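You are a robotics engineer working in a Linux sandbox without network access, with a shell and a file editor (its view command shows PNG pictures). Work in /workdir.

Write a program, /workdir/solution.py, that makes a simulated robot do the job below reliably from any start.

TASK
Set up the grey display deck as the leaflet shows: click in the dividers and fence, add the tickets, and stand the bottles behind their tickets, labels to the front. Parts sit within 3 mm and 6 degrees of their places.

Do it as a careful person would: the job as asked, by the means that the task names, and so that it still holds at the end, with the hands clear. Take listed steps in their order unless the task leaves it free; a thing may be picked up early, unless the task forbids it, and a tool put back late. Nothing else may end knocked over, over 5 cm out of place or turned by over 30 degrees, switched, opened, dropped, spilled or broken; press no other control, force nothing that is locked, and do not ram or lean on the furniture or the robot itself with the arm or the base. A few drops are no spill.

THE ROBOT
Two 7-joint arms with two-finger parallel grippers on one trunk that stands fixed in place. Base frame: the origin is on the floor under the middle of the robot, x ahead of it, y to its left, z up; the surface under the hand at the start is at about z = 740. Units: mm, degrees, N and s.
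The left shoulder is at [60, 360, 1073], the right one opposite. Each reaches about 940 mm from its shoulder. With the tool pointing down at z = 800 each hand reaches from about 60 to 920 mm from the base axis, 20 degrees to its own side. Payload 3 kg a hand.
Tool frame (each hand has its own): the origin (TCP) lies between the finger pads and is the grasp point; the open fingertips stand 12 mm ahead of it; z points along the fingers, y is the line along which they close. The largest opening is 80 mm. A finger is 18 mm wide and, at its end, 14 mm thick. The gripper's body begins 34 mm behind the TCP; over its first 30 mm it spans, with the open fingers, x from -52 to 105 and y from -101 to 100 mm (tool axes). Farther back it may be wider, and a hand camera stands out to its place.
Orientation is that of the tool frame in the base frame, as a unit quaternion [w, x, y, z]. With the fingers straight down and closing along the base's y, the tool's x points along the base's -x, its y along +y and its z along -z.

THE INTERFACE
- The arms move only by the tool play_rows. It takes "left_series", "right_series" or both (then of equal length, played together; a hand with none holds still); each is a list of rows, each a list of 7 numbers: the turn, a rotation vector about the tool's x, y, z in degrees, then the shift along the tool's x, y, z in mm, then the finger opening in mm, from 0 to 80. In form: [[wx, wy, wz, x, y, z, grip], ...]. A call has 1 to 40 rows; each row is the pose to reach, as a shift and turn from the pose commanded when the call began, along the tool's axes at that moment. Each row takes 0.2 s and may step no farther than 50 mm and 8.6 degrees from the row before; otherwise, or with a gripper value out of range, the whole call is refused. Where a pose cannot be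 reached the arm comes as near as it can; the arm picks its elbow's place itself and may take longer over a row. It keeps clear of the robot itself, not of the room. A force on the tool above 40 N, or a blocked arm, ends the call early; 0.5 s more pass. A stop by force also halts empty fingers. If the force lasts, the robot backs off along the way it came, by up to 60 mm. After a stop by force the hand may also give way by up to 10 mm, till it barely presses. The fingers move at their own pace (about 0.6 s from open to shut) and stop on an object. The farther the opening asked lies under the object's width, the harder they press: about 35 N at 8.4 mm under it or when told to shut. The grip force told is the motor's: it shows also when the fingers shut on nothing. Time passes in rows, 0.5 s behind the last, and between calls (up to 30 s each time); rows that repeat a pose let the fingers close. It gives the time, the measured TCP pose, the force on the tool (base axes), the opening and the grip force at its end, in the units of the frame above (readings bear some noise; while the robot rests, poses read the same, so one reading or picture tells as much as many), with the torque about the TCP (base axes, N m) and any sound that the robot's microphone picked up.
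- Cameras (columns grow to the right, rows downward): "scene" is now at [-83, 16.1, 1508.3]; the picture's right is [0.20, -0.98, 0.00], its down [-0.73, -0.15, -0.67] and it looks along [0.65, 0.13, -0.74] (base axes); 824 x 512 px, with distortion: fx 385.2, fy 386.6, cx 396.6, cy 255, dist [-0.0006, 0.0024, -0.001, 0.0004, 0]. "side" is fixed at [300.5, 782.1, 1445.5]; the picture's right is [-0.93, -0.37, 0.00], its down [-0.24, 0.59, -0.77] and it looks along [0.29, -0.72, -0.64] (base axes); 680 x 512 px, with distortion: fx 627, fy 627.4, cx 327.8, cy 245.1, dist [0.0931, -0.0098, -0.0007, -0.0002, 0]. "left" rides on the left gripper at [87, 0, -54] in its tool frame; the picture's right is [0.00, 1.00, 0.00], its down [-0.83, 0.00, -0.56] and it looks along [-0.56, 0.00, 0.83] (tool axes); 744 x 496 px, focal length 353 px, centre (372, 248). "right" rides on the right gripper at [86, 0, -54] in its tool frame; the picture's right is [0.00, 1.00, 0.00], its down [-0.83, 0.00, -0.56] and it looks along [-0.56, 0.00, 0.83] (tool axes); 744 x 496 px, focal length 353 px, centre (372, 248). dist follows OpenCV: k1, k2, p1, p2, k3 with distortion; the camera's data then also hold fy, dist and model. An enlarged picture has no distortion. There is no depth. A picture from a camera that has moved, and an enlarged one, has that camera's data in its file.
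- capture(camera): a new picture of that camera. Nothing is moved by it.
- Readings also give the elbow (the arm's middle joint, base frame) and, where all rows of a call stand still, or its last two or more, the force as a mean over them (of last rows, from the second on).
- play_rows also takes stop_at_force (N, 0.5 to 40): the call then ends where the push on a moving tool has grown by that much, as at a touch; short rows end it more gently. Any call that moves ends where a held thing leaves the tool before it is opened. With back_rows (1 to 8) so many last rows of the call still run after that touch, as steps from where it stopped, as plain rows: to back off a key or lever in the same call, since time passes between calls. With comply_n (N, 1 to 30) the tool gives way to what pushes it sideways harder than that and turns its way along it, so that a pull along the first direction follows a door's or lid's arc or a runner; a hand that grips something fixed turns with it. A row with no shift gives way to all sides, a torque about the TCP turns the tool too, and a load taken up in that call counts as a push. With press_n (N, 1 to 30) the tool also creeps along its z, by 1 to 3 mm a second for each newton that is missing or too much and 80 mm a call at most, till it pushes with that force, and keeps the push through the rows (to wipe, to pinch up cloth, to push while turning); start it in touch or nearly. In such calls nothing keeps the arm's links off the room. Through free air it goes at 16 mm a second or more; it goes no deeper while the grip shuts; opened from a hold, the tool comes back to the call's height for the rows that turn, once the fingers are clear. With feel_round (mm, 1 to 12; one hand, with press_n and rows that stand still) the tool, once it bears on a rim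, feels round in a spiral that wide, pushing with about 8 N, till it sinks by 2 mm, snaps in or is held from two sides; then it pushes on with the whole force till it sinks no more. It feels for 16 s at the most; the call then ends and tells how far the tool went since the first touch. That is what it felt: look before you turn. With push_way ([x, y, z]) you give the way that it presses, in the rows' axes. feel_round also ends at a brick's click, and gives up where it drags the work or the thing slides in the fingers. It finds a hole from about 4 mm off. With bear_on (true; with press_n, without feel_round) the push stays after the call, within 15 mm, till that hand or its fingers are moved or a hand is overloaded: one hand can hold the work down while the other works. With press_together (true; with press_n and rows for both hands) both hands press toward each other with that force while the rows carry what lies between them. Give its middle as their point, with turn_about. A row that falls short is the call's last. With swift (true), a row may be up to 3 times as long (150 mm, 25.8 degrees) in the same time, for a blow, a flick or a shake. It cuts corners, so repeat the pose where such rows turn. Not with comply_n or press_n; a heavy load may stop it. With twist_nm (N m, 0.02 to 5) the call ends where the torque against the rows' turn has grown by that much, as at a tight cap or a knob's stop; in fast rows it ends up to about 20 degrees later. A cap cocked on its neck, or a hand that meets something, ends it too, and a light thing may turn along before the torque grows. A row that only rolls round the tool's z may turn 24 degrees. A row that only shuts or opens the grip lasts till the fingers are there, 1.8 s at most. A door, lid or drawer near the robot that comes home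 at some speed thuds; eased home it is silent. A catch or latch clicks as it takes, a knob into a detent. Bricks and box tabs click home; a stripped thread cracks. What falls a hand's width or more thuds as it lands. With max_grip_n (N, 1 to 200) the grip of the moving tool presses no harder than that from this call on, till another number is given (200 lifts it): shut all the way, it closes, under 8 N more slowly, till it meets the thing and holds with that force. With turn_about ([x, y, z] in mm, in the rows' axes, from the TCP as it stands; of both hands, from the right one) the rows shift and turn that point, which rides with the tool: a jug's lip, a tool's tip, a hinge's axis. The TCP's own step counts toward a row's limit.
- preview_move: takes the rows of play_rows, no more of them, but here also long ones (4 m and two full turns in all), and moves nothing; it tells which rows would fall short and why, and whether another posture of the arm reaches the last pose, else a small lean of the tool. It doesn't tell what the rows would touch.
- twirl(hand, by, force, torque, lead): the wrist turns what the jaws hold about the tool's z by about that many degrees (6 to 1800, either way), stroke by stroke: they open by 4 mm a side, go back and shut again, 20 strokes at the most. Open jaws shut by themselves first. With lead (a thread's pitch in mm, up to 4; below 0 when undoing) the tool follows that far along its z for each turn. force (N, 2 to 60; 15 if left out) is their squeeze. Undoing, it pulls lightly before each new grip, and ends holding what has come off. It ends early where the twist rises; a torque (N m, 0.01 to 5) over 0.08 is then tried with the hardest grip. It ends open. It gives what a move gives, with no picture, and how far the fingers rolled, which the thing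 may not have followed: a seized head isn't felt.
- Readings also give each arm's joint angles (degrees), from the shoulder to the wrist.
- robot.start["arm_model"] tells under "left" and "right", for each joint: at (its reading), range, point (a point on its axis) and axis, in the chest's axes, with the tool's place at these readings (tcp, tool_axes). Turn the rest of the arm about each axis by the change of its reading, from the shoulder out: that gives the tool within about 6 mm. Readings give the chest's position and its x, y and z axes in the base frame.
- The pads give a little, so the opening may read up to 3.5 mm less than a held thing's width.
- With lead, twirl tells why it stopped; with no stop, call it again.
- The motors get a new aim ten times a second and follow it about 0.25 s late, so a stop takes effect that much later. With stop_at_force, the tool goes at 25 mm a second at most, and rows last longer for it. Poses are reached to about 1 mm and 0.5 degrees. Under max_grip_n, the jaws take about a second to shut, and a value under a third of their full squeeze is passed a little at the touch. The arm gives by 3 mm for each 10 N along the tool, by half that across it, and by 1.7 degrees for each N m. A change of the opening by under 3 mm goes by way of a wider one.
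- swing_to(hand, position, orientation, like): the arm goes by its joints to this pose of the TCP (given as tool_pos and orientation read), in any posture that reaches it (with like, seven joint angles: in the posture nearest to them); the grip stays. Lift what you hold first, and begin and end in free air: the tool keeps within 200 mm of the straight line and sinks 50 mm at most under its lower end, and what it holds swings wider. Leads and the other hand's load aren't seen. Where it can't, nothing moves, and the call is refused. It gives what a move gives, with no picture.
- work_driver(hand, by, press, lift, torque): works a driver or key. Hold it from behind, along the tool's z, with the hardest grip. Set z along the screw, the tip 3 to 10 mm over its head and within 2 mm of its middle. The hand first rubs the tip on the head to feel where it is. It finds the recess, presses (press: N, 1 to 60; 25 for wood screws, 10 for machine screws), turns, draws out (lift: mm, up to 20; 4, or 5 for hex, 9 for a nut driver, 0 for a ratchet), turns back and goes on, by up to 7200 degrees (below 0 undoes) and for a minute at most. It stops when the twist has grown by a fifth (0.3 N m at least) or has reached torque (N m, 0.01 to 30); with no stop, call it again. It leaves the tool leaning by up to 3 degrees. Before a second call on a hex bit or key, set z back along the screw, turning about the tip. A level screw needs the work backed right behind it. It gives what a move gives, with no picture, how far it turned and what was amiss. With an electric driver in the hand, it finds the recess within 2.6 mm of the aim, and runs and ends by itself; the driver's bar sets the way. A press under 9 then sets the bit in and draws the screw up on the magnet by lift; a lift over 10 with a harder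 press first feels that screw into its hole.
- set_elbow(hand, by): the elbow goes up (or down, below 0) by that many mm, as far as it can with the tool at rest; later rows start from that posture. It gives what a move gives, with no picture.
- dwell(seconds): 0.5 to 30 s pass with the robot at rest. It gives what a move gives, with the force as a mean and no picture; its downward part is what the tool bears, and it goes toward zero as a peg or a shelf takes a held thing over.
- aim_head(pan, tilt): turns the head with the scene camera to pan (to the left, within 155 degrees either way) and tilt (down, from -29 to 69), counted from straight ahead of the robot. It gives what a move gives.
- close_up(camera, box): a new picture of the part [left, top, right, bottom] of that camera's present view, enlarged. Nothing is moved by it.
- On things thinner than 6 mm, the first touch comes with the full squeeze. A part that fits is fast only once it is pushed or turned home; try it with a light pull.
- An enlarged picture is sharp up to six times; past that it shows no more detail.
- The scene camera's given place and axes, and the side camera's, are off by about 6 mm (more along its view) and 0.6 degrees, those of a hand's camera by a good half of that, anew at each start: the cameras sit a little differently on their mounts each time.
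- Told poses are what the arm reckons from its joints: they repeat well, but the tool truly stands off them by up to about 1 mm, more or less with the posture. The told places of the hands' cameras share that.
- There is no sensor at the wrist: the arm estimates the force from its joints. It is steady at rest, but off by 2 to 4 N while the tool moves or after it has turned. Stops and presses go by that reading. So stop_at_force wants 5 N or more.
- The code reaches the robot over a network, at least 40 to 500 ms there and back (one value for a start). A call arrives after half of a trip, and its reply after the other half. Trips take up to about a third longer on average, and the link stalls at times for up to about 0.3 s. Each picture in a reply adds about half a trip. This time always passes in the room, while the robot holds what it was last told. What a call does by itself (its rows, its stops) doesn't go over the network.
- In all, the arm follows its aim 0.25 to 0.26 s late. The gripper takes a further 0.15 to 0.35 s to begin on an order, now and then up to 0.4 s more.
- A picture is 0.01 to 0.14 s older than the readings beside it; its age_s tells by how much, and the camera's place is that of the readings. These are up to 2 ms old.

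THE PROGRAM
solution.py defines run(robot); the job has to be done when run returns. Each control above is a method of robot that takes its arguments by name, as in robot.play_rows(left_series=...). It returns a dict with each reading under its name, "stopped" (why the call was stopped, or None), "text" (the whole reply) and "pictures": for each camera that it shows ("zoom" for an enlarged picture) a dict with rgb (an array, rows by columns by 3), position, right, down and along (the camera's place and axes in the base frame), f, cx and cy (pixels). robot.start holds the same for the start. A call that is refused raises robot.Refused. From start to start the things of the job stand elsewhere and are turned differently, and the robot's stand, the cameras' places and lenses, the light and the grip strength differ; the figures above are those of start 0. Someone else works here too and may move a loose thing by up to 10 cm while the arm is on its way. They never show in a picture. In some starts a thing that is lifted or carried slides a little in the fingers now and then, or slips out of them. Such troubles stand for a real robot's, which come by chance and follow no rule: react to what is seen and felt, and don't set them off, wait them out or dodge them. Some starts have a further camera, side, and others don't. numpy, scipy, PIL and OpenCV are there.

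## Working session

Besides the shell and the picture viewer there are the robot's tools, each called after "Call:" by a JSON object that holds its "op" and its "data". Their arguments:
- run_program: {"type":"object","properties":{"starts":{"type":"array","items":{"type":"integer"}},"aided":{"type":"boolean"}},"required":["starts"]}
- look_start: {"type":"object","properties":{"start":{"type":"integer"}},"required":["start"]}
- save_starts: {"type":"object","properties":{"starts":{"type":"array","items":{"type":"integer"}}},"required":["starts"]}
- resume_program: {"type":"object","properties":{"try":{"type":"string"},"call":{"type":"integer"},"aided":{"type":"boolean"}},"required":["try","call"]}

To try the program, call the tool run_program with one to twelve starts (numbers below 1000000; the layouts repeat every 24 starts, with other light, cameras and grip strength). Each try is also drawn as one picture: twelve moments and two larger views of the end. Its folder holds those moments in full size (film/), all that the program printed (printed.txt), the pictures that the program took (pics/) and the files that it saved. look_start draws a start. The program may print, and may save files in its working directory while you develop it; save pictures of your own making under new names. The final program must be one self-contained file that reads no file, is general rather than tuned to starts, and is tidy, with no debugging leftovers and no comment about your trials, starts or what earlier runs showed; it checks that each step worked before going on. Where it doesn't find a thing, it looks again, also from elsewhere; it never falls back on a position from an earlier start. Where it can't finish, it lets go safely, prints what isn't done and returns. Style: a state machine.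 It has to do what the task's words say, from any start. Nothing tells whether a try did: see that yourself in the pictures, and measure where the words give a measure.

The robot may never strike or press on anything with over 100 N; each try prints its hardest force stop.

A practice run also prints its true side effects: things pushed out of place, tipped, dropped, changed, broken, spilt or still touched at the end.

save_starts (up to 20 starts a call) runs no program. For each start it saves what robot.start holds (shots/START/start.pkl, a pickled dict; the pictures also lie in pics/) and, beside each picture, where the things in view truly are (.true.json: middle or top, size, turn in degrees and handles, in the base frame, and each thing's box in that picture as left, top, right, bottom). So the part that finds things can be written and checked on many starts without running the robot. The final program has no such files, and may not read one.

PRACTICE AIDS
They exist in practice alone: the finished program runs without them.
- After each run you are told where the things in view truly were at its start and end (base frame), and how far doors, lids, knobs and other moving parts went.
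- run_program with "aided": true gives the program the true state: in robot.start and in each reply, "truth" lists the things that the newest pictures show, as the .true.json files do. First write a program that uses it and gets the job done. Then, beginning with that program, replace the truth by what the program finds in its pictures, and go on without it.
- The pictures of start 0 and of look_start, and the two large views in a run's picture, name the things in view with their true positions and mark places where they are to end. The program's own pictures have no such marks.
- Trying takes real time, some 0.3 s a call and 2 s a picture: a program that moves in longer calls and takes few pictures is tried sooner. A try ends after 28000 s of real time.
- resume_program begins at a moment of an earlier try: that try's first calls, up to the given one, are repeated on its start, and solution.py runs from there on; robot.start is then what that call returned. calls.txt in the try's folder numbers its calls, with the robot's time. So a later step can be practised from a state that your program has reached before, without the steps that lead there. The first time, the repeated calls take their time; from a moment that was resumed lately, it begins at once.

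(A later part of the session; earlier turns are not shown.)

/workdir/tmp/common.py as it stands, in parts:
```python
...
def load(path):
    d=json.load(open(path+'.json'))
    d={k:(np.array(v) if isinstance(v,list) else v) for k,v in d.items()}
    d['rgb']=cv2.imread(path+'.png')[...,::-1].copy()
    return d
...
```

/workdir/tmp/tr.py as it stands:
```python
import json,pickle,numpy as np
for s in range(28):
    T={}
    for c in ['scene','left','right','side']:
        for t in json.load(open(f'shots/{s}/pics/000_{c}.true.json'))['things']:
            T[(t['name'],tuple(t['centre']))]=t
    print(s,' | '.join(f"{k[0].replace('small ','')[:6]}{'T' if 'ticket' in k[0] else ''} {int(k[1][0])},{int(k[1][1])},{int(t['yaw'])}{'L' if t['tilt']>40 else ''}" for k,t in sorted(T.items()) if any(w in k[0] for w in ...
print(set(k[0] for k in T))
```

```bash
cd /workdir && cat src/c_vision.py src/cc_colours.py
```

```text
# ----------------------------------------------------------------------------
# Pictures, and fitting shapes to their edges
# ----------------------------------------------------------------------------

@dataclass
class Mount:
    """How a camera truly sits, relative to its told place."""
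    error: Pose = field(default_factory=Pose)


def sample(image, uv):
    """Bilinear samples of an image at pixel positions of any shape; zero outside it."""
    flat = np.nan_to_num(uv.reshape(-1, 2)).astype(np.float32)
    count = len(flat)
    flat = np.pad(flat, ((0, -count % 1024 + 1024), (0, 0))).reshape(-1, 1024, 2)
    values = cv2.remap(image, flat, None, cv2.INTER_LINEAR)
    return values.reshape((-1,) + image.shape[2:])[:count].reshape(uv.shape[:-1] + image.shape[2:])


class View:
    """One picture, free of distortion, with the camera that took it."""

    def __init__(self, picture, mount, blockers=()):
        axes = np.column_stack([picture["right"], picture["down"], picture["along"]])
        self.told = Pose(picture["position"], Rotation.from_matrix(axes).as_matrix())
        self.mount, self.blockers = mount, list(blockers)
        self.f = float(picture["f"])
        self.centre = np.array([picture["cx"], picture["cy"]]) - 0.5
        rgb = np.ascontiguousarray(picture["rgb"])
        if "dist" in picture:
            (cx, cy), f = self.centre, self.f
            rgb = cv2.undistort(rgb, np.array([[f, 0, cx], [0, picture["fy"], cy], [0, 0, 1]]),
                                np.array(picture["dist"], float), None,
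                                np.array([[f, 0, cx], [0, f, cy], [0, 0, 1]]))
        self.rgb = rgb.astype(np.float32)
        self.size = np.array(rgb.shape[1::-1])
        self.tone = cv2.GaussianBlur(np.log(self.rgb + 25), (0, 0), 0.8)
        self.cache = {}

    @property
    def pose(self):
        return self.told @ self.mount.error

    @cached_property
    def open_area(self):
        """One where the picture is not covered by the camera's own fingers."""
        area = np.ones(self.rgb.shape[:2], np.float32)
        for shape, pose in self.blockers:
            for box in shape.boxes:
                uv = np.clip(self.project(pose.place(lattice(*zip(*box)))), -1e4, 1e4)
                cv2.fillConvexPoly(area, cv2.convexHull(uv.astype(np.int32)), 0)
        return area

    def project(self, points, pose=None):
        q = (pose or self.pose).local(points)
        return self.f * q[..., :2] / np.maximum(q[..., 2:], 1.0) + self.centre

    def holds(self, uv, margin=3):
        return ((uv > margin) & (uv < self.size - 1 - margin)).all(-1)

    def scale(self, points):
        """Pixels per mm at these points."""
        return self.f / np.maximum(self.pose.local(points)[..., 2], 1.0)

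    def hidden(self, points, bodies):
        """Which points lie behind one of the bodies, each a (shape, pose)."""
        hidden = np.zeros(len(points), bool)
        for shape, pose in bodies:
            start, eye = pose.local(points), pose.local(self.pose.p)
            way = unit(eye - start) + 1e-9
            low, high = shape.bounds
            a, b = (low - start) / way, (high - start) / way
            near = np.maximum(np.minimum(a, b).max(1), 0.5)
            far = np.minimum(np.maximum(a, b).min(1), np.linalg.norm(eye - start, axis=1))
            crossing = np.flatnonzero((far > near) & ~hidden)
            if len(crossing):
                steps = near[crossing, None] + (far - near)[crossing, None] * np.linspace(0, 1, 50) ** 1.5
                path = start[crossing, None] + steps[..., None] * way[crossing, None]
                hidden[crossing] = (shape.distance(path) < -0.15).any(1)
        return hidden

    def edge_field(self, blur):
        """Edge strength and doubled direction at each pixel, smeared over blur pixels."""
        blur = round(max(blur, 0.7), 1)
        if blur not in self.cache:
            smooth = cv2.GaussianBlur(self.tone, (0, 0), min(0.5 * blur, 1.2))
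            gx, gy = cv2.Scharr(smooth, -1, 1, 0) / 32, cv2.Scharr(smooth, -1, 0, 1) / 32
            xx, yy, xy = (gx * gx).mean(2), (gy * gy).mean(2), (gx * gy).mean(2)
            edges = np.dstack([xx - yy, 2 * xy]) / (xx + yy + 0.025 ** 2)[..., None]
            self.cache[blur] = cv2.GaussianBlur(edges, (0, 0), blur)
        return self.cache[blur]

    def outline(self, shape, pose, others=()):
        """The shape's edge points (in its own frame) that this view shows, and their normals in it."""
        points, ways = shape.edges(pose.local(self.pose.p))
        world = pose.place(points)
        uv = self.project(world)
        along = self.project(pose.place(points + ways)) - uv
        keep = self.holds(uv) & (np.linalg.norm(along, axis=1) > 0.15 * self.scale(world))
        keep[keep] = ~self.hidden(world[keep], [(shape, pose), *self.blockers, *others])
        return points[keep], unit(along[keep]) @ np.array([[0, 1], [-1, 0]])

    def edge_score(self, world, normals, blur):
        """How well edges with these normals show at these points (last axis but one)."""
        doubled = np.column_stack([normals[:, 0] ** 2 - normals[:, 1] ** 2, 2 * normals.prod(1)])
        return (sample(self.edge_field(blur), self.project(world)) * doubled).sum(-1)


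class Match:
    """A shape's edge points paired with the nearest clear edges, within reach mm, of one view."""

    def __init__(self, view, shape, pose, reach, others=()):
        points, normals = view.outline(shape, pose, others)
        self.view, self.expected = view, len(points)
        world = pose.place(points)
        uv, scale = view.project(world), view.scale(world)
        span = np.maximum(reach * scale, 1.5)[:, None]
        limit = np.ceil(span.max(initial=1.5)) + 1.5
        steps = np.arange(-limit, limit + 0.1, 0.5)
        line = uv[:, None] + steps[:, None] * normals[:, None]
        sideways = (normals @ np.array([[0, -1], [1, 0]]))[:, None]
        profile = sum(sample(view.tone, line + k * sideways) for k in (-3, -1.5, 0, 1.5, 3)) / 5
        slope = np.sqrt(((profile[:, 2:] - profile[:, :-2]) ** 2).mean(2))
        left, middle, right, steps = slope[:, :-2], slope[:, 1:-1], slope[:, 2:], steps[2:-2]
        peak = (middle >= left) & (middle > right) & (middle > 0.012) & (np.abs(steps) <= span)
        merit = peak * np.sqrt(middle) * np.exp(-(steps / span) ** 2)
        best = (np.arange(len(points)), merit.argmax(1))
        bend = np.minimum(left[best] - 2 * middle[best] + right[best], -1e-9)
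        offset = steps[best[1]] + 0.25 * (left[best] - right[best]) / bend
        found = (merit[best] > 0) & view.holds(uv + offset[:, None] * normals)
        self.points, self.normals, self.scale = points[found], normals[found], scale[found]
        self.target = (uv + offset[:, None] * normals)[found]
        self.strength = np.minimum(middle[best][found] / 0.04, 1.0)
        self.weights = self.strength

    def misses(self, pose, camera=None):
        """Distances in mm between the edge points at this pose and their edges."""
        uv = self.view.project(pose.place(self.points), camera)
        return ((uv - self.target) * self.normals).sum(1) / self.scale

    def reweigh(self, pose, spread, camera=None):
        self.weights = self.strength / (1 + (self.misses(pose, camera) / spread) ** 2)

    def agreeing(self, pose):
        return int((np.abs(self.misses(pose)) < np.maximum(0.5, 0.9 / self.scale)).sum())


def refine(views, shape, pose, freedom, others=(), reaches=(3.0, 2.0, 1.2, 0.8)):
    """Fit a pose to the edges. freedom: how far it may be off along and about its own axes.
    Gives the pose and the share of its visible edge points that lie on edges."""
    freedom = np.array(freedom, float)
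    free = np.eye(6)[freedom > 0] * freedom
    start, x = pose, np.zeros(len(free))
    for reach in reaches:
        matches = [Match(view, shape, pose, reach, others) for view in views]
        for _ in range(3):
            for m in matches:
                m.reweigh(pose, reach / 3)

            def residuals(x):
                moved = start @ Pose.of(x @ free)
                return np.concatenate([m.misses(moved) * m.weights / 0.6 for m in matches] + [x])
            x = solve(residuals, x, rounds=1)
            pose = start @ Pose.of(x @ free)
    return pose, sum(m.agreeing(pose) for m in matches) / max(sum(m.expected for m in matches), 30)


def slide(views, shape, pose, span, step, turns=(0,), others=()):
    """The best fit among poses shifted level by up to span mm and turned about the upright."""
    offsets = np.arange(-span, span + 0.01, step)
    shifts = np.array([(x, y, 0) for x in offsets for y in offsets])
    best = (-np.inf, pose)
    for angle in turns:
        turned = Pose(pose.p, turn(Z * angle) @ pose.R)
        total, count = np.zeros(len(shifts)), 0
        for view in views:
            points, normals = view.outline(shape, turned, others)
            skip = 1 + len(points) // 200
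            world = turned.place(points[::skip]) + shifts[:, None]
            total += view.edge_score(world, normals[::skip], 0.5 * step * view.scale(pose.p)).sum(1)
            count += world.shape[1]
        if total.max() / max(count, 20) > best[0]:
            best = (total.max() / max(count, 20), turned.shifted(shifts[total.argmax()]))
    return best[1], best[0]


# ----------------------------------------------------------------------------
# Colours
# ----------------------------------------------------------------------------

def ramp(value, zero, one):
    return np.clip((value - zero) / (one - zero), 0, 1)


def colours(view):
    """How much each pixel looks like each material of the kit, from 0 to 1."""
    if "colours" not in view.cache:
        log = np.log(cv2.GaussianBlur(view.rgb, (0, 0), 0.9) + 8)
        a, b, light = log[..., 0] - log[..., 1], log[..., 2] - log[..., 1], log.max(2)
        hue, strength = np.degrees(np.arctan2(b, a)), np.hypot(a, b)
        wood = (np.abs(hue + 55) < 30) & (strength > 0.1) & (strength < 0.55) & (light > 4.2)
        wood_hue, wood_light = (np.median(hue[wood]), np.median(light[wood])) if wood.sum() > 500 else (-55, 5.0)
        light = light - wood_light

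        def near(centre, width):
            return ramp(np.abs(wrap(hue - centre)), width + 10, width)
        view.cache["colours"] = {name: share.astype(np.float32) for name, share in {
            "table": near(wood_hue, 14) * ramp(strength, 0.03, 0.07) * ramp(light, -1.3, -1.0),
            "slate": near(135, 30) * ramp(strength, 0.06, 0.14) * ramp(strength, 0.7, 0.5),
            "blue": near(130, 25) * ramp(strength, 0.1, 0.3),
            "green": near(-160, 30) * ramp(strength, 0.1, 0.22),
            "pink": near(15, 25) * ramp(strength, 0.1, 0.2) * ramp(strength, 0.95, 0.75) * ramp(light, -1.0, -0.7),
            "red": near(0, 12) * ramp(strength, 0.45, 0.75),
            "brown": near(-15, 25) * ramp(light, -0.45, -0.75),
            "khaki": ramp(wrap(wood_hue - hue), 6, 14) * near(wood_hue - 25, 18) * ramp(strength, 0.08, 0.16)
            * ramp(strength, 0.9, 0.7),
            "yellow": near(-83, 12) * ramp(strength, 0.35, 0.6),
            "white": ramp(strength, 0.17, 0.09) * ramp(light, -0.7, -0.4),
            "black": ramp(light, -0.5, -0.9) * ramp(strength, 0.35, 0.2),
        }.items()}
    return view.cache["colours"]


def colour_share(views, names, points):
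    """How much the points look like any of the named materials, as a mean over the views that show them."""
    total, count = np.zeros(points.shape[:-1]), np.zeros(points.shape[:-1])
    for view in views:
        uv = view.project(points)
        shown = sample(view.open_area, uv)
        total += shown * sample(np.maximum.reduce([colours(view)[name] for name in names]), uv)
        count += shown
    return total / np.maximum(count, 0.7)
```

```bash
cd /workdir && cat src/d_kinematics.py src/dd_world.py src/e_arm.py
```

```text
# ----------------------------------------------------------------------------
# Kinematics of an arm
# ----------------------------------------------------------------------------

class Chain:
    """Forward and inverse kinematics for many postures at once."""
    MARGINS = np.array([8, 8, 8, 6, 10, 10, 14])     # kept from the joints' limits
    LEAST_BEND = 46.0                                # the elbow is never planned straighter

    def __init__(self, model, chest):
        self.at = np.array(model["at"], float)
        self.low = np.array(model["range"])[:, 0] + self.MARGINS
        self.high = np.array(model["range"])[:, 1] - self.MARGINS
        self.low[3] = self.LEAST_BEND
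        self.points = chest.place(model["point"])
        self.axes = unit(model["axis"]) @ chest.R.T
        self.tool = chest @ Pose(model["tcp"], Rotation.from_matrix(np.transpose(model["tool_axes"])).as_matrix())
        self.roll_sign = np.sign(self.axes[6] @ self.tool.R[:, 2])

    def forward(self, q):
        """Tool positions and axes, and each joint's point and axis, for postures q."""
        R, t = np.broadcast_to(np.eye(3), (len(q), 3, 3)), np.zeros((len(q), 3))
        points, axes = [], []
        for point, axis, angle in zip(self.points, self.axes, np.radians(q - self.at).T):
            points.append(R @ point + t)
            axes.append(R @ axis)
            k = np.cross(np.eye(3), axis)
            R = R @ (np.eye(3) + np.sin(angle)[:, None, None] * k + (1 - np.cos(angle))[:, None, None] * k @ k)
            t = points[-1] - R @ point
        return R @ self.tool.p + t, R @ self.tool.R, np.stack(points, 1), np.stack(axes, 1)

    def inverse(self, poses):
        """For each pose the easiest posture and its strain, which is infinite out of reach."""
        swivels = (0,) if min(pose.lean for pose in poses) > 140 else (-70, 0, 70)
        seeds = list(itertools.product(swivels, np.linspace(self.low[6], self.high[6], 7)[1::2]))
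        p = np.repeat([pose.p for pose in poses], len(seeds), 0)
        R = np.repeat([pose.R for pose in poses], len(seeds), 0)
        q = np.tile([0.0, 15, 10, 110, 0, 70, 0], (len(p), 1))
        q[:, 0] = self.axes[0, 2] * np.degrees(np.arctan2(*(p - self.points[0])[:, 1::-1].T)) - 10
        q[:, [4, 6]] = np.tile(seeds, (len(poses), 1))
        for step in range(30):
            tcp, axes_now, points, axes = self.forward(q)
            spin = Rotation.from_matrix(R @ axes_now.transpose(0, 2, 1)).as_rotvec()
            error = np.hstack([(p - tcp) / 300, spin])
            J = np.concatenate([np.cross(axes, tcp[:, None] - points) / 300, axes], 2).transpose(0, 2, 1)
            settle = np.zeros_like(q)
            settle[:, 2] = np.radians(10 - q[:, 2]) * (0.3 if step < 22 else 0)
            wanted = error - (J @ settle[..., None])[..., 0]
            change = J.transpose(0, 2, 1) @ np.linalg.solve(J @ J.transpose(0, 2, 1) + 0.003 * np.eye(6),
                                                            wanted[..., None])
            change = np.degrees(change[..., 0] + settle)
            change /= np.maximum(np.abs(change).max(1, keepdims=True) / 25, 1)
            q = np.clip(q + change, self.low - 1, self.high + 1)
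        room = np.minimum(q - self.low, self.high - q)
        strain = np.exp(-room / 10).sum(1) + (q[:, 4] / 60) ** 2 + ((q[:, 2] - 10) / 40) ** 2
        strain[(np.abs(error).max(1) > 0.004) | (room.min(1) < 0)] = np.inf
        best = strain.reshape(len(poses), -1).argmin(1) + len(seeds) * np.arange(len(poses))
        return q[best], strain[best]

    def balls(self, q):
        """Centres of balls that cover the forearm and wrist in one posture."""
        points = self.forward(np.array([q], float))[2][0]
        return np.vstack([np.linspace(points[3], points[4], 6), (points[4] + points[6]) / 2])


# ----------------------------------------------------------------------------
# What is known about the table
# ----------------------------------------------------------------------------

class Trouble(Exception):
    """A step did not work out."""


@dataclass(eq=False)
class Thing:
    name: str
    shape: object
    pose: Pose


class World:
    def __init__(self, table):
        self.table, self.deck, self.leaflet = table, None, None
        self.loose, self.placed = [], []

    def bodies(self, without=None):
        """Each known obstacle as (shape, pose)."""
        fixed = [(shape, pose) for shape, pose in ((DECK, self.deck), (LEAFLET, self.leaflet)) if pose]
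        return fixed + [(t.shape, t.pose) for t in self.loose + self.placed if t is not without]

    def obstacles(self, without=None):
        return Obstacles(self.table, self.bodies(without))


class Obstacles:
    def __init__(self, table, bodies):
        self.table = table
        self.points = np.vstack([np.zeros((0, 3))] + [pose.place(shape.skin) for shape, pose in bodies])

    def distance(self, shape, pose):
        """From a shape to the nearest obstacle, up to 40 mm."""
        low, high = shape.bounds
        local = pose.local(self.points)
        return shape.distance(local[((local > low - 40) & (local < high + 40)).all(1)]).min(initial=40.0)

    def height(self, shape, pose):
        """Of a shape's lowest point over the table."""
        return pose.place(shape.skin)[:, 2].min() - self.table

    def room(self, shape, pose):
        return min(self.distance(shape, pose), self.height(shape, pose))

    def room_for_arm(self, chain, q):
        balls = chain.balls(q)
        nearest = np.linalg.norm(self.points[:, None] - balls, axis=2).min(initial=500)
        return min(nearest, balls[:, 2].min() - self.table) - 68


# ----------------------------------------------------------------------------
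# Cameras and arms
# ----------------------------------------------------------------------------

DOWN = np.diag([-1.0, 1.0, -1.0])     # fingers straight down, camera on the robot's side


def pointing_down(position, yaw=0.0, tilt=0.0):
    """A tool pose; a positive tilt swings the fingers away from the camera's side."""
    return Pose(position, turn(Z * yaw) @ turn(-Y * tilt) @ DOWN)


def yaw_and_tilt(R):
    """Splits tool axes into a turn about the upright and a tilt vector that is applied before it."""
    x, y, z, w = Rotation.from_matrix(R @ DOWN).as_quat()
    yaw = 2 * np.degrees(np.arctan2(z, w))
    return yaw, turn_vector(turn(-Z * yaw) @ R @ DOWN)


def between(a, b, share):
    return Pose(a.p + share * (b.p - a.p), a.R @ turn(share * turn_vector(a.R.T @ b.R)))


def steps_between(a, b, step_mm, step_deg):
    return max(np.linalg.norm(b.p - a.p) / step_mm, np.linalg.norm(turn_vector(a.R.T @ b.R)) / step_deg, 1e-6)


def paced(path, step_mm, step_deg):
    """Poses along a path of waypoints, starting and ending gently, no farther apart than the steps."""
    marks = np.cumsum([0] + [steps_between(a, b, step_mm, step_deg) for a, b in zip(path, path[1:])])
    count, speeds = 0, np.zeros(0)
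    while speeds.sum() < marks[-1]:
        count += 1
        speeds = np.minimum(0.34 * np.minimum(np.arange(count, 0, -1), np.arange(1, count + 1)), 1)
    poses = []
    for s in np.cumsum(speeds) * marks[-1] / speeds.sum():
        i = min(np.searchsorted(marks, s), len(path) - 1)
        poses.append(between(path[i - 1], path[i], (s - marks[i - 1]) / (marks[i] - marks[i - 1])))
    return poses


class Link:
    """The robot, with its newest readings."""

    def __init__(self, robot):
        self.robot, self.readings = robot, dict(robot.start)

    def __call__(self, control, **arguments):
        reply = getattr(self.robot, control)(**arguments)
        self.readings.update(reply)
        return reply


class Camera:
    def __init__(self, link, name, picture):
        self.link, self.name, self.mount = link, name, Mount()
        self.lens = View(picture, self.mount)

    def look(self, points=None, eye=None, blockers=()):
        """A new picture, enlarged to just show these points if any are given."""
        if points is None:
            return View(self.link("capture", camera=self.name)["pictures"][self.name], self.mount, blockers)
        size = self.lens.size
        uv = np.clip(self.lens.project(points, eye), 0, size)
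        half = np.clip((np.ptp(uv, axis=0) / size).max(), 1 / 5.5, 0.98) * size / 2
        middle = np.clip((uv.min(0) + uv.max(0)) / 2, half, size - half)
        box = [int(round(v)) for v in (*(middle - half), *(middle + half))]
        return View(self.link("close_up", camera=self.name, box=box)["pictures"]["zoom"], self.mount, blockers)


class Arm:
    def __init__(self, link, world, side):
        self.link, self.world, self.side = link, world, side
        self.sign = 1 if side == "left" else -1
        start = link.readings
        chest = Pose(start["chest position"], np.transpose(start["chest axes"]))
        self.chain = Chain(start["arm_model"][side], chest)
        self.camera = Camera(link, side, start["pictures"][side])
        self.bracket = self.pose.inverse() @ self.camera.lens.told     # the camera's told place on the tool
        self.opening = 80.0
        self.held, self.hold = None, None     # the thing in the fingers, and its pose in the tool frame

    def reading(self, name):
        return np.array(self.link.readings[f"{self.side}_{name}"], float)

    @property
    def pose(self):
        w, *xyz = self.reading("orientation")
        return Pose(self.reading("tool_pos"), Rotation.from_quat([*xyz, w]).as_matrix())

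    @property
    def gap(self):
        return float(self.reading("finger_gap"))

    def look(self, points=None):
        eye = self.pose @ self.bracket @ self.camera.mount.error
        return self.camera.look(points, eye, [(HandShape(self.gap, body=False), self.pose)])

    def play(self, steps, **options):
        """Play poses given relative to the tool as it stands."""
        rows = [[*map(float, turn_vector(s.R)), *map(float, s.p), self.opening] for s in steps]
        return self.link("play_rows", **{f"{self.side}_series": rows}, **options)

    def move(self, *legs, step_mm=45.0, step_deg=8.0, **options):
        """Go along legs, each a pose or a list of waypoints; gives the reply of the last call."""
        poses = [self.pose]
        for leg in legs:
            poses += paced([poses[-1], *(leg if isinstance(leg, list) else [leg])], step_mm, step_deg)
        for i in range(0, len(poses) - 1, 40):
            reply = self.play([poses[i].inverse() @ p for p in poses[i + 1:i + 41]], **options)
            if reply["stopped"]:
                break
        return reply

    def grip(self, opening, **options):
        self.opening = float(opening)
        return self.play([Pose()], **options)

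    def swing(self, pose, like):
        x, y, z, w = Rotation.from_matrix(pose.R).as_quat().tolist()
        return self.link("swing_to", hand=self.side, position=pose.p.tolist(), orientation=[w, x, y, z],
                         like=like.tolist())

    def at(self, pose):
        return steps_between(self.pose, pose, 3.0, 2.0) < 1

    def crossing(self, goal, posture):
        """The lowest level way from over here to over the goal that clears everything."""
        start, obstacles = self.pose, self.world.obstacles(without=self.held)
        (yaw, tilt), (goal_yaw, goal_tilt) = yaw_and_tilt(start.R), yaw_and_tilt(goal.R)
        roll = self.chain.roll_sign * (self.reading("joint angles")[6] - posture[6])
        by = roll + wrap(goal_yaw - yaw - roll)
        count = 2 + int(max(np.linalg.norm(goal.p - start.p) / 20, abs(by) / 8, np.linalg.norm(goal_tilt - tilt) / 8))
        way = [Pose(start.p + s * (goal.p - start.p),
                    turn(Z * (yaw + s * by)) @ turn(tilt + s * (goal_tilt - tilt)) @ DOWN)
               for s in np.linspace(0, 1, count)]
        parts = [(HandShape(max(self.gap, self.opening)), Pose())]
        parts += [(self.held.shape, self.hold)] if self.held else []
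        for height in np.arange(max(start.p[2], goal.p[2]), self.world.table + 520, 12):
            way = [Pose((*pose.p[:2], height), pose.R) for pose in way]
            if all(obstacles.height(shape, pose @ on) > 40 and obstacles.distance(shape, pose @ on) > 15
                   for pose in way for shape, on in parts):
                return way
        raise Trouble("there is no clear way for the hand")

    def travel(self, goal):
        """Go up, across and down to the goal."""
        (posture,), (strain,) = self.chain.inverse([goal])
        if not np.isfinite(strain):
            raise Trouble(f"the {self.side} hand cannot reach there")
        way = self.crossing(goal, posture)
        pace = {"step_mm": 36.0, "step_deg": 8.0} if self.held else {"step_mm": 48.0, "step_deg": 8.3}
        reply = self.move(way[0], way[1:], goal, **pace)
        if reply["stopped"] or not self.at(goal):
            print("TRAVEL", self.side, reply["stopped"], goal.six(), self.pose.six(), posture, self.reading("joint angles"))

    def park(self):
        """Out to its own side, where it hides nothing from the head."""
        goal = pointing_down((370, 540 * self.sign, self.world.table + 370), -20 * self.sign)
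        if not self.at(goal):
            self.travel(goal)

    def vantage(self, target, distance, yaws, above_axis=13.0):
        """An easy pose from which the camera has the target a little above the middle of its picture."""
        sight = self.bracket.R @ turn(X * above_axis) @ Z
        options = []
        for (rank, yaw), tilt, pull in itertools.product(enumerate(yaws), (0, 10, -10, 20, -20, 30), (0, 40, 80)):
            R = pointing_down(target, yaw, tilt).R
            inward = unit((self.chain.points[0] - target) * (1, 1, 0))
            options.append((0.3 * rank + abs(tilt) / 15 + pull / 30,
                            Pose(target + pull * inward - R @ (distance * sight + self.bracket.p), R)))
        postures, strains = self.chain.inverse([pose for _, pose in options])
        obstacles, hand = self.world.obstacles(), HandShape(max(self.gap, self.opening))
        costs = strains + [cost for cost, _ in options]
        for i in np.argsort(costs)[:np.isfinite(costs).sum()]:
            if obstacles.room(hand, options[i][1]) > 25 and obstacles.room_for_arm(self.chain, postures[i]) > 20:
                return options[i][1]
        return None
```

```bash
cd /workdir && cat src/f_find.py tmp/common.py tmp/exp2.py tmp/mont.py
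```

```text
# ----------------------------------------------------------------------------
# Finding things
# ----------------------------------------------------------------------------

def find_deck(view, table):
    """Where the deck stands, to a centimetre or so, or None."""
    cell, floor = 8.0, table + DECK.HEIGHT
    xs, ys = np.arange(250, 1100, cell), np.arange(-600, 600, cell)
    grid = lattice(xs, ys, [floor]).reshape(len(xs), len(ys), 3)
    slate = cv2.blur(colour_share([view], ["slate"], grid), (26, 26))
    wood = cv2.blur(colour_share([view], ["table"], grid), (60, 60))
    merit, best = slate * ramp(wood, 0.1, 0.3), (0.25, None)
    for _ in range(3):
        middle = grid.reshape(-1, 3)[merit.argmax()]
        merit[np.linalg.norm(grid - middle, axis=2) < 150] = 0
        for yaw in range(-36, 37, 4):
            guess = Pose.level(*middle, yaw) @ Pose((-0.65 * DECK.DEPTH, 0, 0))
            pose, score = slide([view], DECK, guess, 44, 4)
            if score > best[0]:
                best = (score, pose)
    return best[1]


def anchor(view, deck, span=20, others=()):
    """Correct a view's camera so that it shows the deck where the deck is. Gives the quality of the fit."""
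    seen = slide([view], DECK, deck, span, span / 8, (-1.5, 0, 1.5), others)[0]
    seen, share = refine([view], DECK, seen, (8, 8, 8, 0.6, 0.6, 0.6), others)
    if share > 0.4:
        view.mount.error = view.told.inverse() @ deck @ seen.inverse() @ view.pose
    return share


def calibrate(views, deck, floor=None):
    """Fit the deck's pose and one hand camera's mounting error to its views; floor is a height found by touch."""
    fits = []
    for view in views:
        seen = slide([view], DECK, deck, 22, 2.5, (-3, -1.5, 0, 1.5, 3))[0]
        seen, share = refine([view], DECK, seen, (10, 10, 10, 2, 2, 2))
        if share > 0.5:
            fits.append((Match(view, DECK, seen, 1.0), seen))
            fits[-1][0].reweigh(seen, 0.4)
    if len(fits) < 3:
        return None

    def residuals(x):
        pose, error, wobbles = Pose.level(*x[:4]), Pose.of(x[4:10]), x[10:].reshape(-1, 6)
        misses = [match.misses(pose, match.view.told @ error @ Pose.of(wobble)) * match.weights / 0.6
                  for (match, _), wobble in zip(fits, wobbles)]
        return np.concatenate([*misses, x[4:10] / (3, 3, 3, 0.3, 0.3, 0.3),
                               (wobbles / (0.4, 0.4, 0.4, 0.05, 0.05, 0.05)).ravel(),
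                               [0 if floor is None else (x[2] - floor) / 0.1]])
    x = solve(residuals, np.r_[fits[0][1].p, fits[0][1].yaw, np.zeros(6 + 6 * len(fits))])
    views[0].mount.error = Pose.of(x[4:10])
    return Pose.level(*x[:4])


import json,cv2,numpy as np
np.set_printoptions(suppress=True,linewidth=160)
def load(path):
    d=json.load(open(path+'.json'))
    d={k:(np.array(v) if isinstance(v,list) else v) for k,v in d.items()}
    d['rgb']=cv2.imread(path+'.png')[...,::-1].copy()
    return d
def ray(p,u,v):
    d=p['along']+p['right']*(u-p['cx'])/p['f']+p['down']*(v-p['cy'])/p['f']
    return d/np.linalg.norm(d)
def onz(p,u,v,z):
    d=ray(p,u,v); return p['position']+d*(z-p['position'][2])/d[2]
def draw(view,items,name=None,scale=1):
    im=np.clip(view.rgb,0,255).astype(np.uint8)[...,::-1].copy()
    if scale!=1: im=cv2.resize(im,None,fx=scale,fy=scale,interpolation=cv2.INTER_CUBIC)
    for shape,pose in items:
        P,n=view.outline(shape,pose)
        for u,v in (view.project(pose.place(P))+0.5)*scale-0.5: cv2.circle(im,(int(round(u*4)),int(round(v*4))),4,(0,255,255),-1,cv2.LINE_AA,2)
    if name: cv2.putText(im,name,(4,16),0,0.55,(0,255,0),2)
    return im
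def sheet(ims,cols,out,w=744):
    ims=[cv2.resize(i,(w,w*2//3),interpolation=cv2.INTER_AREA) for i in ims]
    while len(ims)%cols: ims.append(np.zeros_like(ims[0]))
    cv2.imwrite(out,np.vstack([np.hstack(ims[i:i+cols]) for i in range(0,len(ims),cols)]))
def truth_pose(t):
    from sol import Pose,turn,Z,X,Y,DIVIDER,FENCE,TICKET,BOTTLE
    n=t['name']; c=np.array(t['centre'],float)
    kind='pine' if 'pine' in n else 'rose' if 'rose' in n else 'whitener' if 'whitener' in n else ''
    if 'divider' in n: return 'divider',DIVIDER,Pose.level(c[0],c[1],c[2]-29,t['yaw']-90)
    if 'fence' in n: return 'fence',FENCE,Pose.level(c[0],c[1],c[2]-16,t['yaw'])
    if 'ticket' in n: return kind+' ticket',TICKET,Pose.level(c[0],c[1],c[2]-19,t['yaw'])
    if 'bottle' in n and 'small' in n:
        R=turn(Z*(t['yaw']-90)) if t['tilt']<40 else turn(Z*(t['yaw']+90))@turn(Y*90)@turn(Z*180)
        return kind+' bottle',BOTTLE,Pose(c-R[:,2]*71,R)
    return None,None,None
def run(robot):
    np.set_printoptions(suppress=True,precision=2,linewidth=150)
    link=Link(robot); world=World(740.); L,R=Arm(link,world,'left'),Arm(link,world,'right')
    L.park(); R.park()
    head=Camera(link,'scene',robot.start['pictures']['scene'])
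    deck=find_deck(head.look(),740)
    views=[head.look(deck.place(lattice((-260,330),ys,(-18,40)))) for ys in ((-130,520),(-520,130))]
    p=slide(views,DECK,deck,16,2,range(-6,7))[0]
    deck,q=refine(views,DECK,p,(5,5,0,0,0,2)); print(deck.six(),q)
    world.deck=deck; world.leaflet=deck@Pose((231,0,-18))
    for arm in (R,L):
        views=[]
        for yaw,d in ((-40,400),(30,330),(100,400),(170,330)):
            arm.travel(arm.vantage(deck.place((85,0,0)),d,[-arm.sign*yaw]))
            views.append(arm.look())
        d=calibrate(views,deck); print(arm.side,d.six(),arm.camera.mount.error.six())
        arm.opening=0.
        spot=d.place((27.5,0,12))
        yaw=-arm.sign*20
        for tilt in (0,10,20):
            if np.isfinite(arm.chain.inverse([pointing_down(spot,yaw,tilt)])[1][0]): break
        arm.travel(pointing_down(spot+Z*60,yaw,tilt))
        arm.move(pointing_down(spot+Z*8,yaw,tilt),step_mm=20)
        r=arm.play([Pose()]*7,press_n=6)
        z=arm.pose.place(HandShape(0).skin)[:,2].min()
        print('touch',tilt,arm.pose.p,z,arm.reading('force'),r['stopped'])
        d=calibrate(views,deck,z); print(arm.side,d.six(),arm.camera.mount.error.six())
        arm.move(arm.pose.shifted(Z*60)); arm.opening=80.
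        arm.travel(arm.vantage(deck.place((60,260*arm.sign,0)),420,[0])); arm.look()
        arm.park()
import sys,cv2,numpy as np
out,cols,scale=sys.argv[1],int(sys.argv[2]),float(sys.argv[3])
ims=[]
for f in sys.argv[4:]:
    im=cv2.imread(f); im=cv2.resize(im,(int(744*scale),int(496*scale)),interpolation=cv2.INTER_AREA)
    cv2.putText(im,f.split('/')[-1][:-4],(4,14),0,0.5,(0,255,255),1); ims.append(im)
while len(ims)%cols: ims.append(np.zeros_like(ims[0]))
cv2.imwrite(out,np.vstack([np.hstack(ims[i:i+cols]) for i in range(0,len(ims),cols)]))
```

```bash
cd /workdir && ls runs runs/008_start14 runs/008_start10/pics && cat runs/008_start14/printed.txt && cut -c1-260 runs/008_start14/calls.txt && python3 tmp/tr.py | head -60
```

```text
runs:
002_start1
004_start0
005_start0
006_start0
007_start0
008_start10
008_start14

runs/008_start10/pics:
000_left.json
000_left.png
000_right.json
000_right.png
000_scene.json
000_scene.png
000_side.json
000_side.png
004_scene.json
004_scene.png
005_zoom.json
005_zoom.png
006_zoom.json
006_zoom.png
009_right.json
009_right.png
011_right.json
011_right.png
014_right.json
014_right.png
016_right.json
016_right.png
024_right.json
024_right.png
028_left.json
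028_left.png
031_left.json
031_left.png
033_left.json
033_left.png
036_left.json
036_left.png
044_left.json
044_left.png

runs/008_start14:
calls.txt
film
film.png
pics
printed.txt
solution.py
[694.98  59.4  758.     0.     0.    -0.15] 0.9546436285097192
right [688.49  50.25 757.22   0.     0.     0.01] [ 2.66  0.33 -5.07  0.06  0.19  0.15]
TRAVEL right None [ 715.99   50.26  829.22   31.26 -177.27   -0.  ] [ 719.8    61.4  1008.5   142.13  -98.34   14.77] [27.74 59.59  7.01 61.54 -7.03 59.24 14.93] [ 28.2  66.1  29.   25.6 -37.4  94.9 -71. ]
touch 0 [716.1  49.6 770.7] 758.6286909692213 [ 0.2 -2.4  6.1] None
right [688.27  50.21 758.62   0.     0.     0.02] [ 2.69  1.13 -6.2   0.06  0.19  0.14]
TRAVEL right None [ 688.76 -201.71 1096.71    0.    180.      0.  ] [ 712.6    51.6  1088.3    31.65 -176.96   -0.18] [ 5.59 17.05  9.83 92.26 -3.03 70.94 16.01] [28.9 57.7 11.6 26.6 -9.6 96.3 13.8]
TRAVEL right None [ 370.   -540.   1110.     31.26 -177.27   -0.  ] [ 712.4    50.   1092.4    31.47 -177.11   -0.18] [-40.52 -36.19   8.94 146.67   5.63  69.27 -55.26] [28.9 57.3 11.4 26.8 -9.6 96.5 13.8]
TRAVEL left stopped in row 13 (left hand): the force on the tool passed its limit at 40 N (the readings are from after the stop); the commanded pose is now the measured one [ 735.57   20.39 1078.79   61.56 -169.14   -0.  ] [ 620.    183.   1111.8    32.86 -176.51   -0.  ] [21.66 43.98  9.42 52.37 -6.56 84.07 69.13] [126.4 -23.2 -99.1 104.4 -23.7  73.5  55. ]
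TRAVEL left stopped in row 6 (left hand): the force on the tool passed its limit at 42 N (the readings are from after the stop) (hand on the other arm); the commanded pose is now the measured one [ 750.29   74.99 1013.53   46.59  173.87    0.  ] [ 659.    147.5  1110.6    -2.15  179.18   -0.9 ] [16.64 40.91  8.89 67.12 -6.09 72.39 -4.78] [138.5 -59.6 -83.7  90.9 -59.6  94.   53.8]
TRAVEL left None [ 798.59  171.42 1063.68  132.67  111.32  -11.61] [ 793.6   173.7  1110.6   129.5   115.07  -10.95] [  5.91  45.1   10.92  53.44   2.3   81.36 -86.72] [163.6 -69.7 -87.9  43.8 -68.  102.  -64.9]
TRAVEL left None [ 768.69   58.36 1015.49 -177.77  -15.55  -15.55] [ 790.6   169.9  1109.7   132.62  112.23  -10.28] [  17.47   40.04    9.92   70.61  -13.63   62.09 -139.79] [163.3 -67.4 -92.6  45.2 -63.4 100.4 -67.4]
left [687.47  50.19 749.67   0.     0.    -0.12] [ 0.04 -4.32 -3.54 -0.07 -0.09  0.16]
TRAVEL left None [714.97  50.13 821.67  31.26 177.27   0.  ] [ 773.1   148.2  1110.    109.89  135.61   -7.87] [20.34 49.26  6.41 81.82 -6.41 49.26  8.71] [158.4 -65.3 -92.5  56.8 -62.3  96.1 -40.3]
touch 0 [ 769.8  143.2 1079.6] 1066.0861701659578 [-1.6  4.  -0.9] None
left [ 707.83   73.46 1065.73    0.      0.      0.18] [  18.24  189.02 -249.43   -0.49   -0.09   -0.21]
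1 3.4 s play_rows
2 7.1 s play_rows
3 7.3 s capture
4 8.7 s close_up
5 9.1 s close_up
6 14.7 s play_rows
7 15.1 s capture
8 18.9 s play_rows
9 19.2 s capture
10 23.1 s play_rows
11 23.3 s capture
12 27.4 s play_rows
13 27.6 s capture
14 32.1 s play_rows
15 35.6 s play_rows
16 37.9 s play_rows
17 39.8 s play_rows
18 42.2 s play_rows
19 42.4 s capture
20 43.7 s play_rows
21 48.5 s play_rows
22 48.7 s capture
23 51.7 s play_rows
24 52.0 s capture
25 56.1 s play_rows
26 56.4 s capture
27 57.9 s play_rows
28 58.1 s capture
29 61.6 s play_rows
30 63.5 s play_rows
31 65.5 s play_rows
32 67.6 s play_rows
33 72.6 s play_rows
34 72.8 s capture
35 76.4 s play_rows
0 front  588,-245,-9 | lane d 705,-176,-78 | lane d 719,-120,-105 | pine pT 504,95,-77 | rose pT 564,151,-96 | fabric 438,-45,-173L | fabric 626,314,-91L | pine d 597,241,-91L | pine d 623,402,-92L | rose f 755,235,40 | rose f 795,379,-175L | whitenT 520,-67,35
1 front  721,-306,-1 | lane d 594,-195,-61 | lane d 734,-181,-95 | pine pT 540,-15,112 | rose pT 547,72,-86 | fabric 470,-180,-178L | fabric 580,267,-91L | pine d 597,176,-84L | pine d 627,366,-87L | rose f 748,186,40 | rose f 787,315,-168L | whitenT 483,-55,-76
2 front  753,-216,-27 | lane d 742,-66,-110 | lane d 769,-120,-87 | pine pT 577,127,-168 | rose pT 598,180,-91 | fabric 571,-118,-177L | fabric 681,376,-89L | pine d 665,260,-92L | pine d 682,465,-85L | rose f 795,291,45 | rose f 889,434,149L | whitenT 648,-86,-130
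3 front  843,-148,24 | lane d 718,-14,-95 | lane d 726,-66,-101 | pine pT 559,139,-152 | rose pT 598,207,-93 | fabric 601,-64,-179L | fabric 648,416,-86L | pine d 608,525,-83L | pine d 627,322,-92L | rose f 779,392,165 | rose f 874,481,-173L | whitenT 582,55,-80
4 front  704,-264,-27 | lane d 601,-169,-76 | lane d 645,-114,-99 | pine pT 523,74,-61 | rose pT 534,146,-151 | fabric 454,-65,-160L | fabric 592,325,-85L | pine d 621,220,-92L | pine d 622,414,-91L | rose f 757,242,43 | rose f 843,371,171L | whitenT 557,-51,-93
5 front  828,-199,-7 | lane d 752,-118,-88 | lane d 768,-68,-79 | pine pT 572,95,-37 | rose pT 570,176,20 | fabric 557,-141,158L | fabric 676,363,-91L | pine d 634,285,-92L | pine d 696,470,-81L | rose f 802,293,41 | rose f 897,426,-159L | whitenT 656,-86,-77
6 front  841,-201,12 | lane d 732,-61,-91 | lane d 779,-123,-73 | pine pT 565,93,-117 | rose pT 514,100,-66 | fabric 564,-147,-179L | fabric 675,364,-91L | pine d 681,293,-89L | pine d 683,446,-89L | rose f 807,286,45 | rose f 825,419,-172L | whitenT 563,-5,-81
7 front  762,-189,20 | lane d 722,-115,-92 | lane d 776,-72,-102 | pine pT 559,40,-72 | rose pT 555,170,140 | fabric 546,-117,162L | fabric 675,364,-91L | pine d 655,450,-97L | pine d 681,293,-89L | rose f 803,283,44 | rose f 893,424,-156L | whitenT 600,80,-81
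8 front  763,-224,9 | lane d 696,-109,-111 | lane d 778,-161,-88 | pine pT 592,86,-67 | rose pT 617,157,125 | fabric 490,-64,148L | fabric 676,314,-91L | pine d 656,413,-105L | pine d 668,234,-86L | rose f 801,226,49 | rose f 807,385,170L | whitenT 583,-68,-74
9 front  610,-253,-2 | lane d 677,-113,-90 | lane d 690,-171,-109 | pine pT 546,42,-98 | rose pT 563,137,136 | fabric 490,-144,151L | fabric 636,325,-84L | pine d 586,417,-88L | pine d 625,236,-94L | rose f 755,235,40 | rose f 832,358,178L | whitenT 560,-19,149
10 front  703,-321,3 | lane d 689,-218,-114 | lane d 751,-287,-91 | pine pT 590,-76,-65 | rose pT 554,1,-161 | fabric 511,-159,-174L | fabric 682,222,-97L | pine d 668,315,-92L | pine d 681,143,-89L | rose f 806,151,42 | rose f 900,261,169L | whitenT 595,-149,-104
11 front  738,-208,-26 | lane d 647,-69,-116 | lane d 737,-136,-92 | pine pT 524,136,-95 | rose pT 480,191,0 | fabric 461,-41,-177L | fabric 619,368,-90L | pine d 570,279,-95L | pine d 620,458,-89L | rose f 719,286,55 | rose f 845,425,-156L | whitenT 539,27,-34
12 front  769,-302,6 | lane d 624,-238,-92 | lane d 721,-169,-85 | pine pT 522,9,-63 | rose pT 510,99,-80 | fabric 448,-127,-164L | fabric 626,263,-91L | pine d 601,184,-84L | pine d 620,351,-97L | rose f 755,185,40 | rose f 857,316,157L | whitenT 563,-114,-150
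13 front  728,-267,3 | lane d 620,-193,-119 | lane d 760,-157,-92 | pine pT 569,82,-77 | rose pT 535,13,75 | fabric 487,-166,156L | fabric 670,276,-95L | pine d 669,380,-87L | pine d 681,193,-89L | rose f 805,185,40 | rose f 820,309,174L | whitenT 545,-46,26
14 front  853,-264,-22 | lane d 805,-183,-106 | lane d 805,-114,-85 | pine pT 591,60,35 | rose pT 636,152,-172 | fabric 611,-175,-171L | fabric 639,331,-92L | pine d 726,231,-88L | pine d 739,422,-84L | rose f 851,249,41 | rose f 885,386,172L | whitenT 630,111,-164
15 front  763,-253,-19 | lane d 691,-123,-111 | lane d 722,-188,-95 | pine pT 554,48,-71 | rose pT 516,90,-89 | fabric 461,-56,149L | fabric 626,314,-91L | pine d 548,412,-107L | pine d 614,240,-94L | rose f 755,235,40 | rose f 805,369,-174L | whitenT 559,-102,-101
16 front  654,-252,7 | lane d 605,-109,-113 | lane d 717,-202,-85 | pine pT 519,59,6 | rose pT 525,148,-106 | fabric 453,-67,157L | fabric 626,327,-93L | pine d 602,233,-97L | pine d 602,417,-91L | rose f 751,244,55 | rose f 865,360,-164L | whitenT 557,5,-106
17 front  784,-169,-3 | lane d 594,-156,-90 | lane d 634,-39,-89 | pine pT 529,88,-103 | rose pT 530,182,-112 | fabric 457,-29,-178L | fabric 625,364,-91L | pine d 525,448,-92L | pine d 587,281,-91L | rose f 730,282,-68 | rose f 768,426,175L | whitenT 481,142,-59
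18 front  770,-244,5 | lane d 675,-197,-85 | lane d 691,-137,-91 | pine pT 560,27,-175 | rose pT 518,141,-106 | fabric 537,-202,154L | fabric 617,319,-88L | pine d 620,231,-90L | pine d 647,421,-82L | rose f 755,235,40 | rose f 820,366,-172L | whitenT 490,29,-83
19 front  701,-172,-10 | lane d 664,-37,-90 | lane d 758,-98,-102 | pine pT 523,128,-46 | rose pT 515,312,59 | fabric 518,-94,177L | fabric 556,415,-91L | pine d 631,343,-89L | pine d 644,517,-83L | rose f 755,335,40 | rose f 787,466,-180L | whitenT 512,46,-123
20 front  716,-225,11 | lane d 670,-64,-110 | lane d 709,-128,-76 | pine pT 507,148,-104 | rose pT 508,226,3 | fabric 531,-101,-178L | fabric 625,364,-91L | pine d 565,455,-82L | pine d 634,281,-91L | rose f 756,304,34 | rose f 850,425,168L | whitenT 499,81,8
21 front  681,-223,31 | lane d 634,-84,-86 | lane d 719,-124,-84 | pine pT 557,115,-36 | rose pT 516,192,-92 | fabric 494,-129,171L | fabric 632,358,-97L | pine d 612,264,-87L | pine d 623,471,-91L | rose f 750,269,50 | rose f 870,410,-179L | whitenT 509,41,127
22 front  792,-308,-33 | lane d 641,-166,-108 | lane d 675,-222,-93 | pine pT 516,57,-81 | rose pT 551,82,-91 | fabric 474,-150,179L | fabric 626,264,-91L | pine d 573,177,-81L | pine d 613,363,-73L | rose f 755,185,40 | rose f 783,312,177L | whitenT 550,-129,-107
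23 front  736,-262,-5 | lane d 619,-192,-56 | lane d 638,-108,-72 | pine pT 509,34,-113 | rose pT 519,104,-108 | fabric 517,-178,178L | fabric 614,312,-96L | pine d 526,219,-89L | pine d 540,419,-75L | rose f 746,234,40 | rose f 746,362,169L | whitenT 538,-61,-91
24 front  588,-245,-9 | lane d 705,-176,-78 | lane d 719,-120,-105 | pine pT 504,95,-77 | rose pT 564,151,-96 | fabric 438,-45,-173L | fabric 626,314,-91L | pine d 597,241,-91L | pine d 623,402,-92L | rose f 755,235,40 | rose f 795,379,-175L | whitenT 520,-67,35
25 front  721,-307,-1 | lane d 594,-196,-61 | lane d 734,-182,-95 | pine pT 540,-15,112 | rose pT 547,72,-86 | fabric 470,-180,-178L | fabric 580,266,-91L | pine d 597,176,-84L | pine d 627,366,-87L | rose f 748,186,40 | rose f 787,315,-169L | whitenT 483,-56,-76
26 front  753,-216,-27 | lane d 742,-66,-110 | lane d 769,-120,-87 | pine pT 577,127,-168 | rose pT 598,180,-91 | fabric 571,-118,-177L | fabric 681,376,-89L | pine d 665,260,-92L | pine d 682,465,-85L | rose f 795,291,45 | rose f 889,434,149L | whitenT 648,-86,-130
27 front  843,-148,24 | lane d 718,-14,-95 | lane d 726,-66,-101 | pine pT 559,139,-152 | rose pT 598,207,-93 | fabric 601,-64,-179L | fabric 648,416,-86L | pine d 608,525,-83L | pine d 627,322,-92L | rose f 779,392,165 | rose f 874,481,-173L | whitenT 582,55,-80
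{'lane divider', 'thumb nut', 'small rose floor cleaner bottle', 'small pine disinfectant bottle', 'pine price ticket', 'whitener price ticket', 'front fence', 'offer peg', 'small fabric whitener bottle', 'rose price ticket'}
```

View /workdir/start0/pics/000_scene.png

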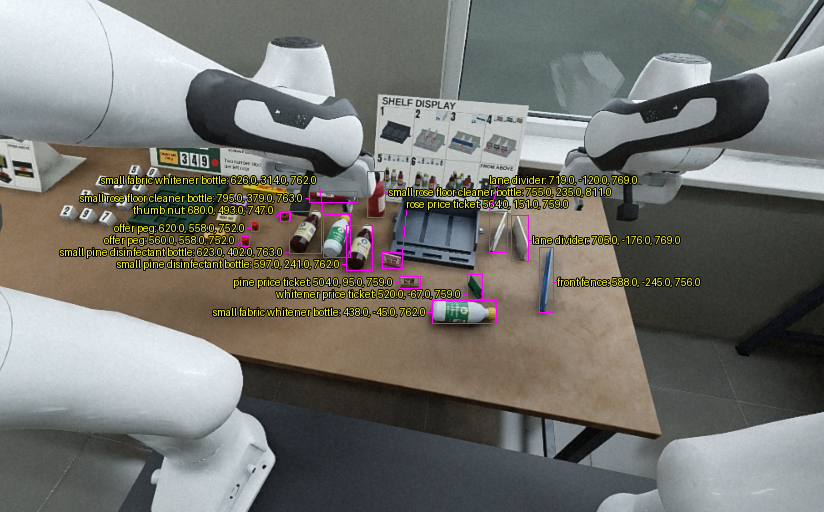

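```bash
cd /workdir && P=runs/008_start10/pics; python3 tmp/mont.py tmp/m1.png 2 1 $P/005_zoom.png $P/006_zoom.png $P/024_right.png $P/044_left.png $P/011_right.png $P/033_left.png; python3 - <<'E'
import json
d=json.load(open('/workdir/shots/14/pics/000_scene.true.json'))
print(d.keys())
for t in d['things'][:40]: print(t)
E
```

```text
dict_keys(['time_s', 'things'])
{'name': 'pine price ticket', 'centre': [591.0, 60.0, 759.0], 'size': [50.0, 12.0, 38.0], 'yaw': 35.0, 'tilt': 0, 'foot_top_z': [740.0, 778.0], 'box': [390, 275, 402, 297]}
{'name': 'small pine disinfectant bottle', 'centre': [726.0, 231.0, 762.0], 'size': [48.0, 48.0, 142.0], 'yaw': -88.0, 'tilt': 91, 'foot_top_z': [728.0, 796.0], 'box': [333, 230, 353, 268]}
{'name': 'small pine disinfectant bottle', 'centre': [739.0, 422.0, 763.0], 'size': [48.0, 48.0, 142.0], 'yaw': -84.0, 'tilt': 91, 'foot_top_z': [732.0, 794.0], 'box': [272, 224, 294, 262]}
{'name': 'whitener price ticket', 'centre': [630.0, 111.0, 759.0], 'size': [50.0, 12.0, 38.0], 'yaw': -164.0, 'tilt': 0, 'foot_top_z': [740.0, 778.0], 'box': [377, 263, 383, 285]}
{'name': 'small fabric whitener bottle', 'centre': [639.0, 331.0, 762.0], 'size': [48.0, 48.0, 142.0], 'yaw': -92.0, 'tilt': 91, 'foot_top_z': [728.0, 796.0], 'box': [289, 247, 316, 288]}
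{'name': 'small fabric whitener bottle', 'centre': [611.0, -175.0, 762.0], 'size': [48.0, 48.0, 142.0], 'yaw': -171.0, 'tilt': 91, 'foot_top_z': [728.0, 796.0], 'box': [454, 277, 507, 295]}
{'name': 'rose price ticket', 'centre': [636.0, 152.0, 759.0], 'size': [50.0, 12.0, 38.0], 'yaw': -172.0, 'tilt': 0, 'foot_top_z': [740.0, 778.0], 'box': [364, 261, 368, 283]}
{'name': 'small rose floor cleaner bottle', 'centre': [885.0, 386.0, 763.0], 'size': [48.0, 48.0, 142.0], 'yaw': 172.0, 'tilt': 91, 'foot_top_z': [732.0, 794.0], 'box': [287, 208, 329, 222]}
{'name': 'small rose floor cleaner bottle', 'centre': [851.0, 249.0, 811.0], 'size': [48.0, 48.0, 142.0], 'yaw': 41.0, 'tilt': 0, 'foot_top_z': [740.0, 882.0], 'box': [338, 191, 354, 231]}
{'name': 'lane divider', 'centre': [805.0, -114.0, 769.0], 'size': [12.0, 120.0, 58.0], 'yaw': -85.0, 'tilt': 0, 'foot_top_z': [740.0, 798.0], 'box': [452, 218, 461, 256]}
{'name': 'lane divider', 'centre': [805.0, -183.0, 769.0], 'size': [12.0, 120.0, 58.0], 'yaw': -106.0, 'tilt': 0, 'foot_top_z': [740.0, 798.0], 'box': [472, 229, 482, 257]}
{'name': 'front fence', 'centre': [853.0, -264.0, 756.0], 'size': [200.0, 12.0, 32.0], 'yaw': -22.0, 'tilt': 0, 'foot_top_z': [740.0, 772.0], 'box': [491, 241, 499, 255]}
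```

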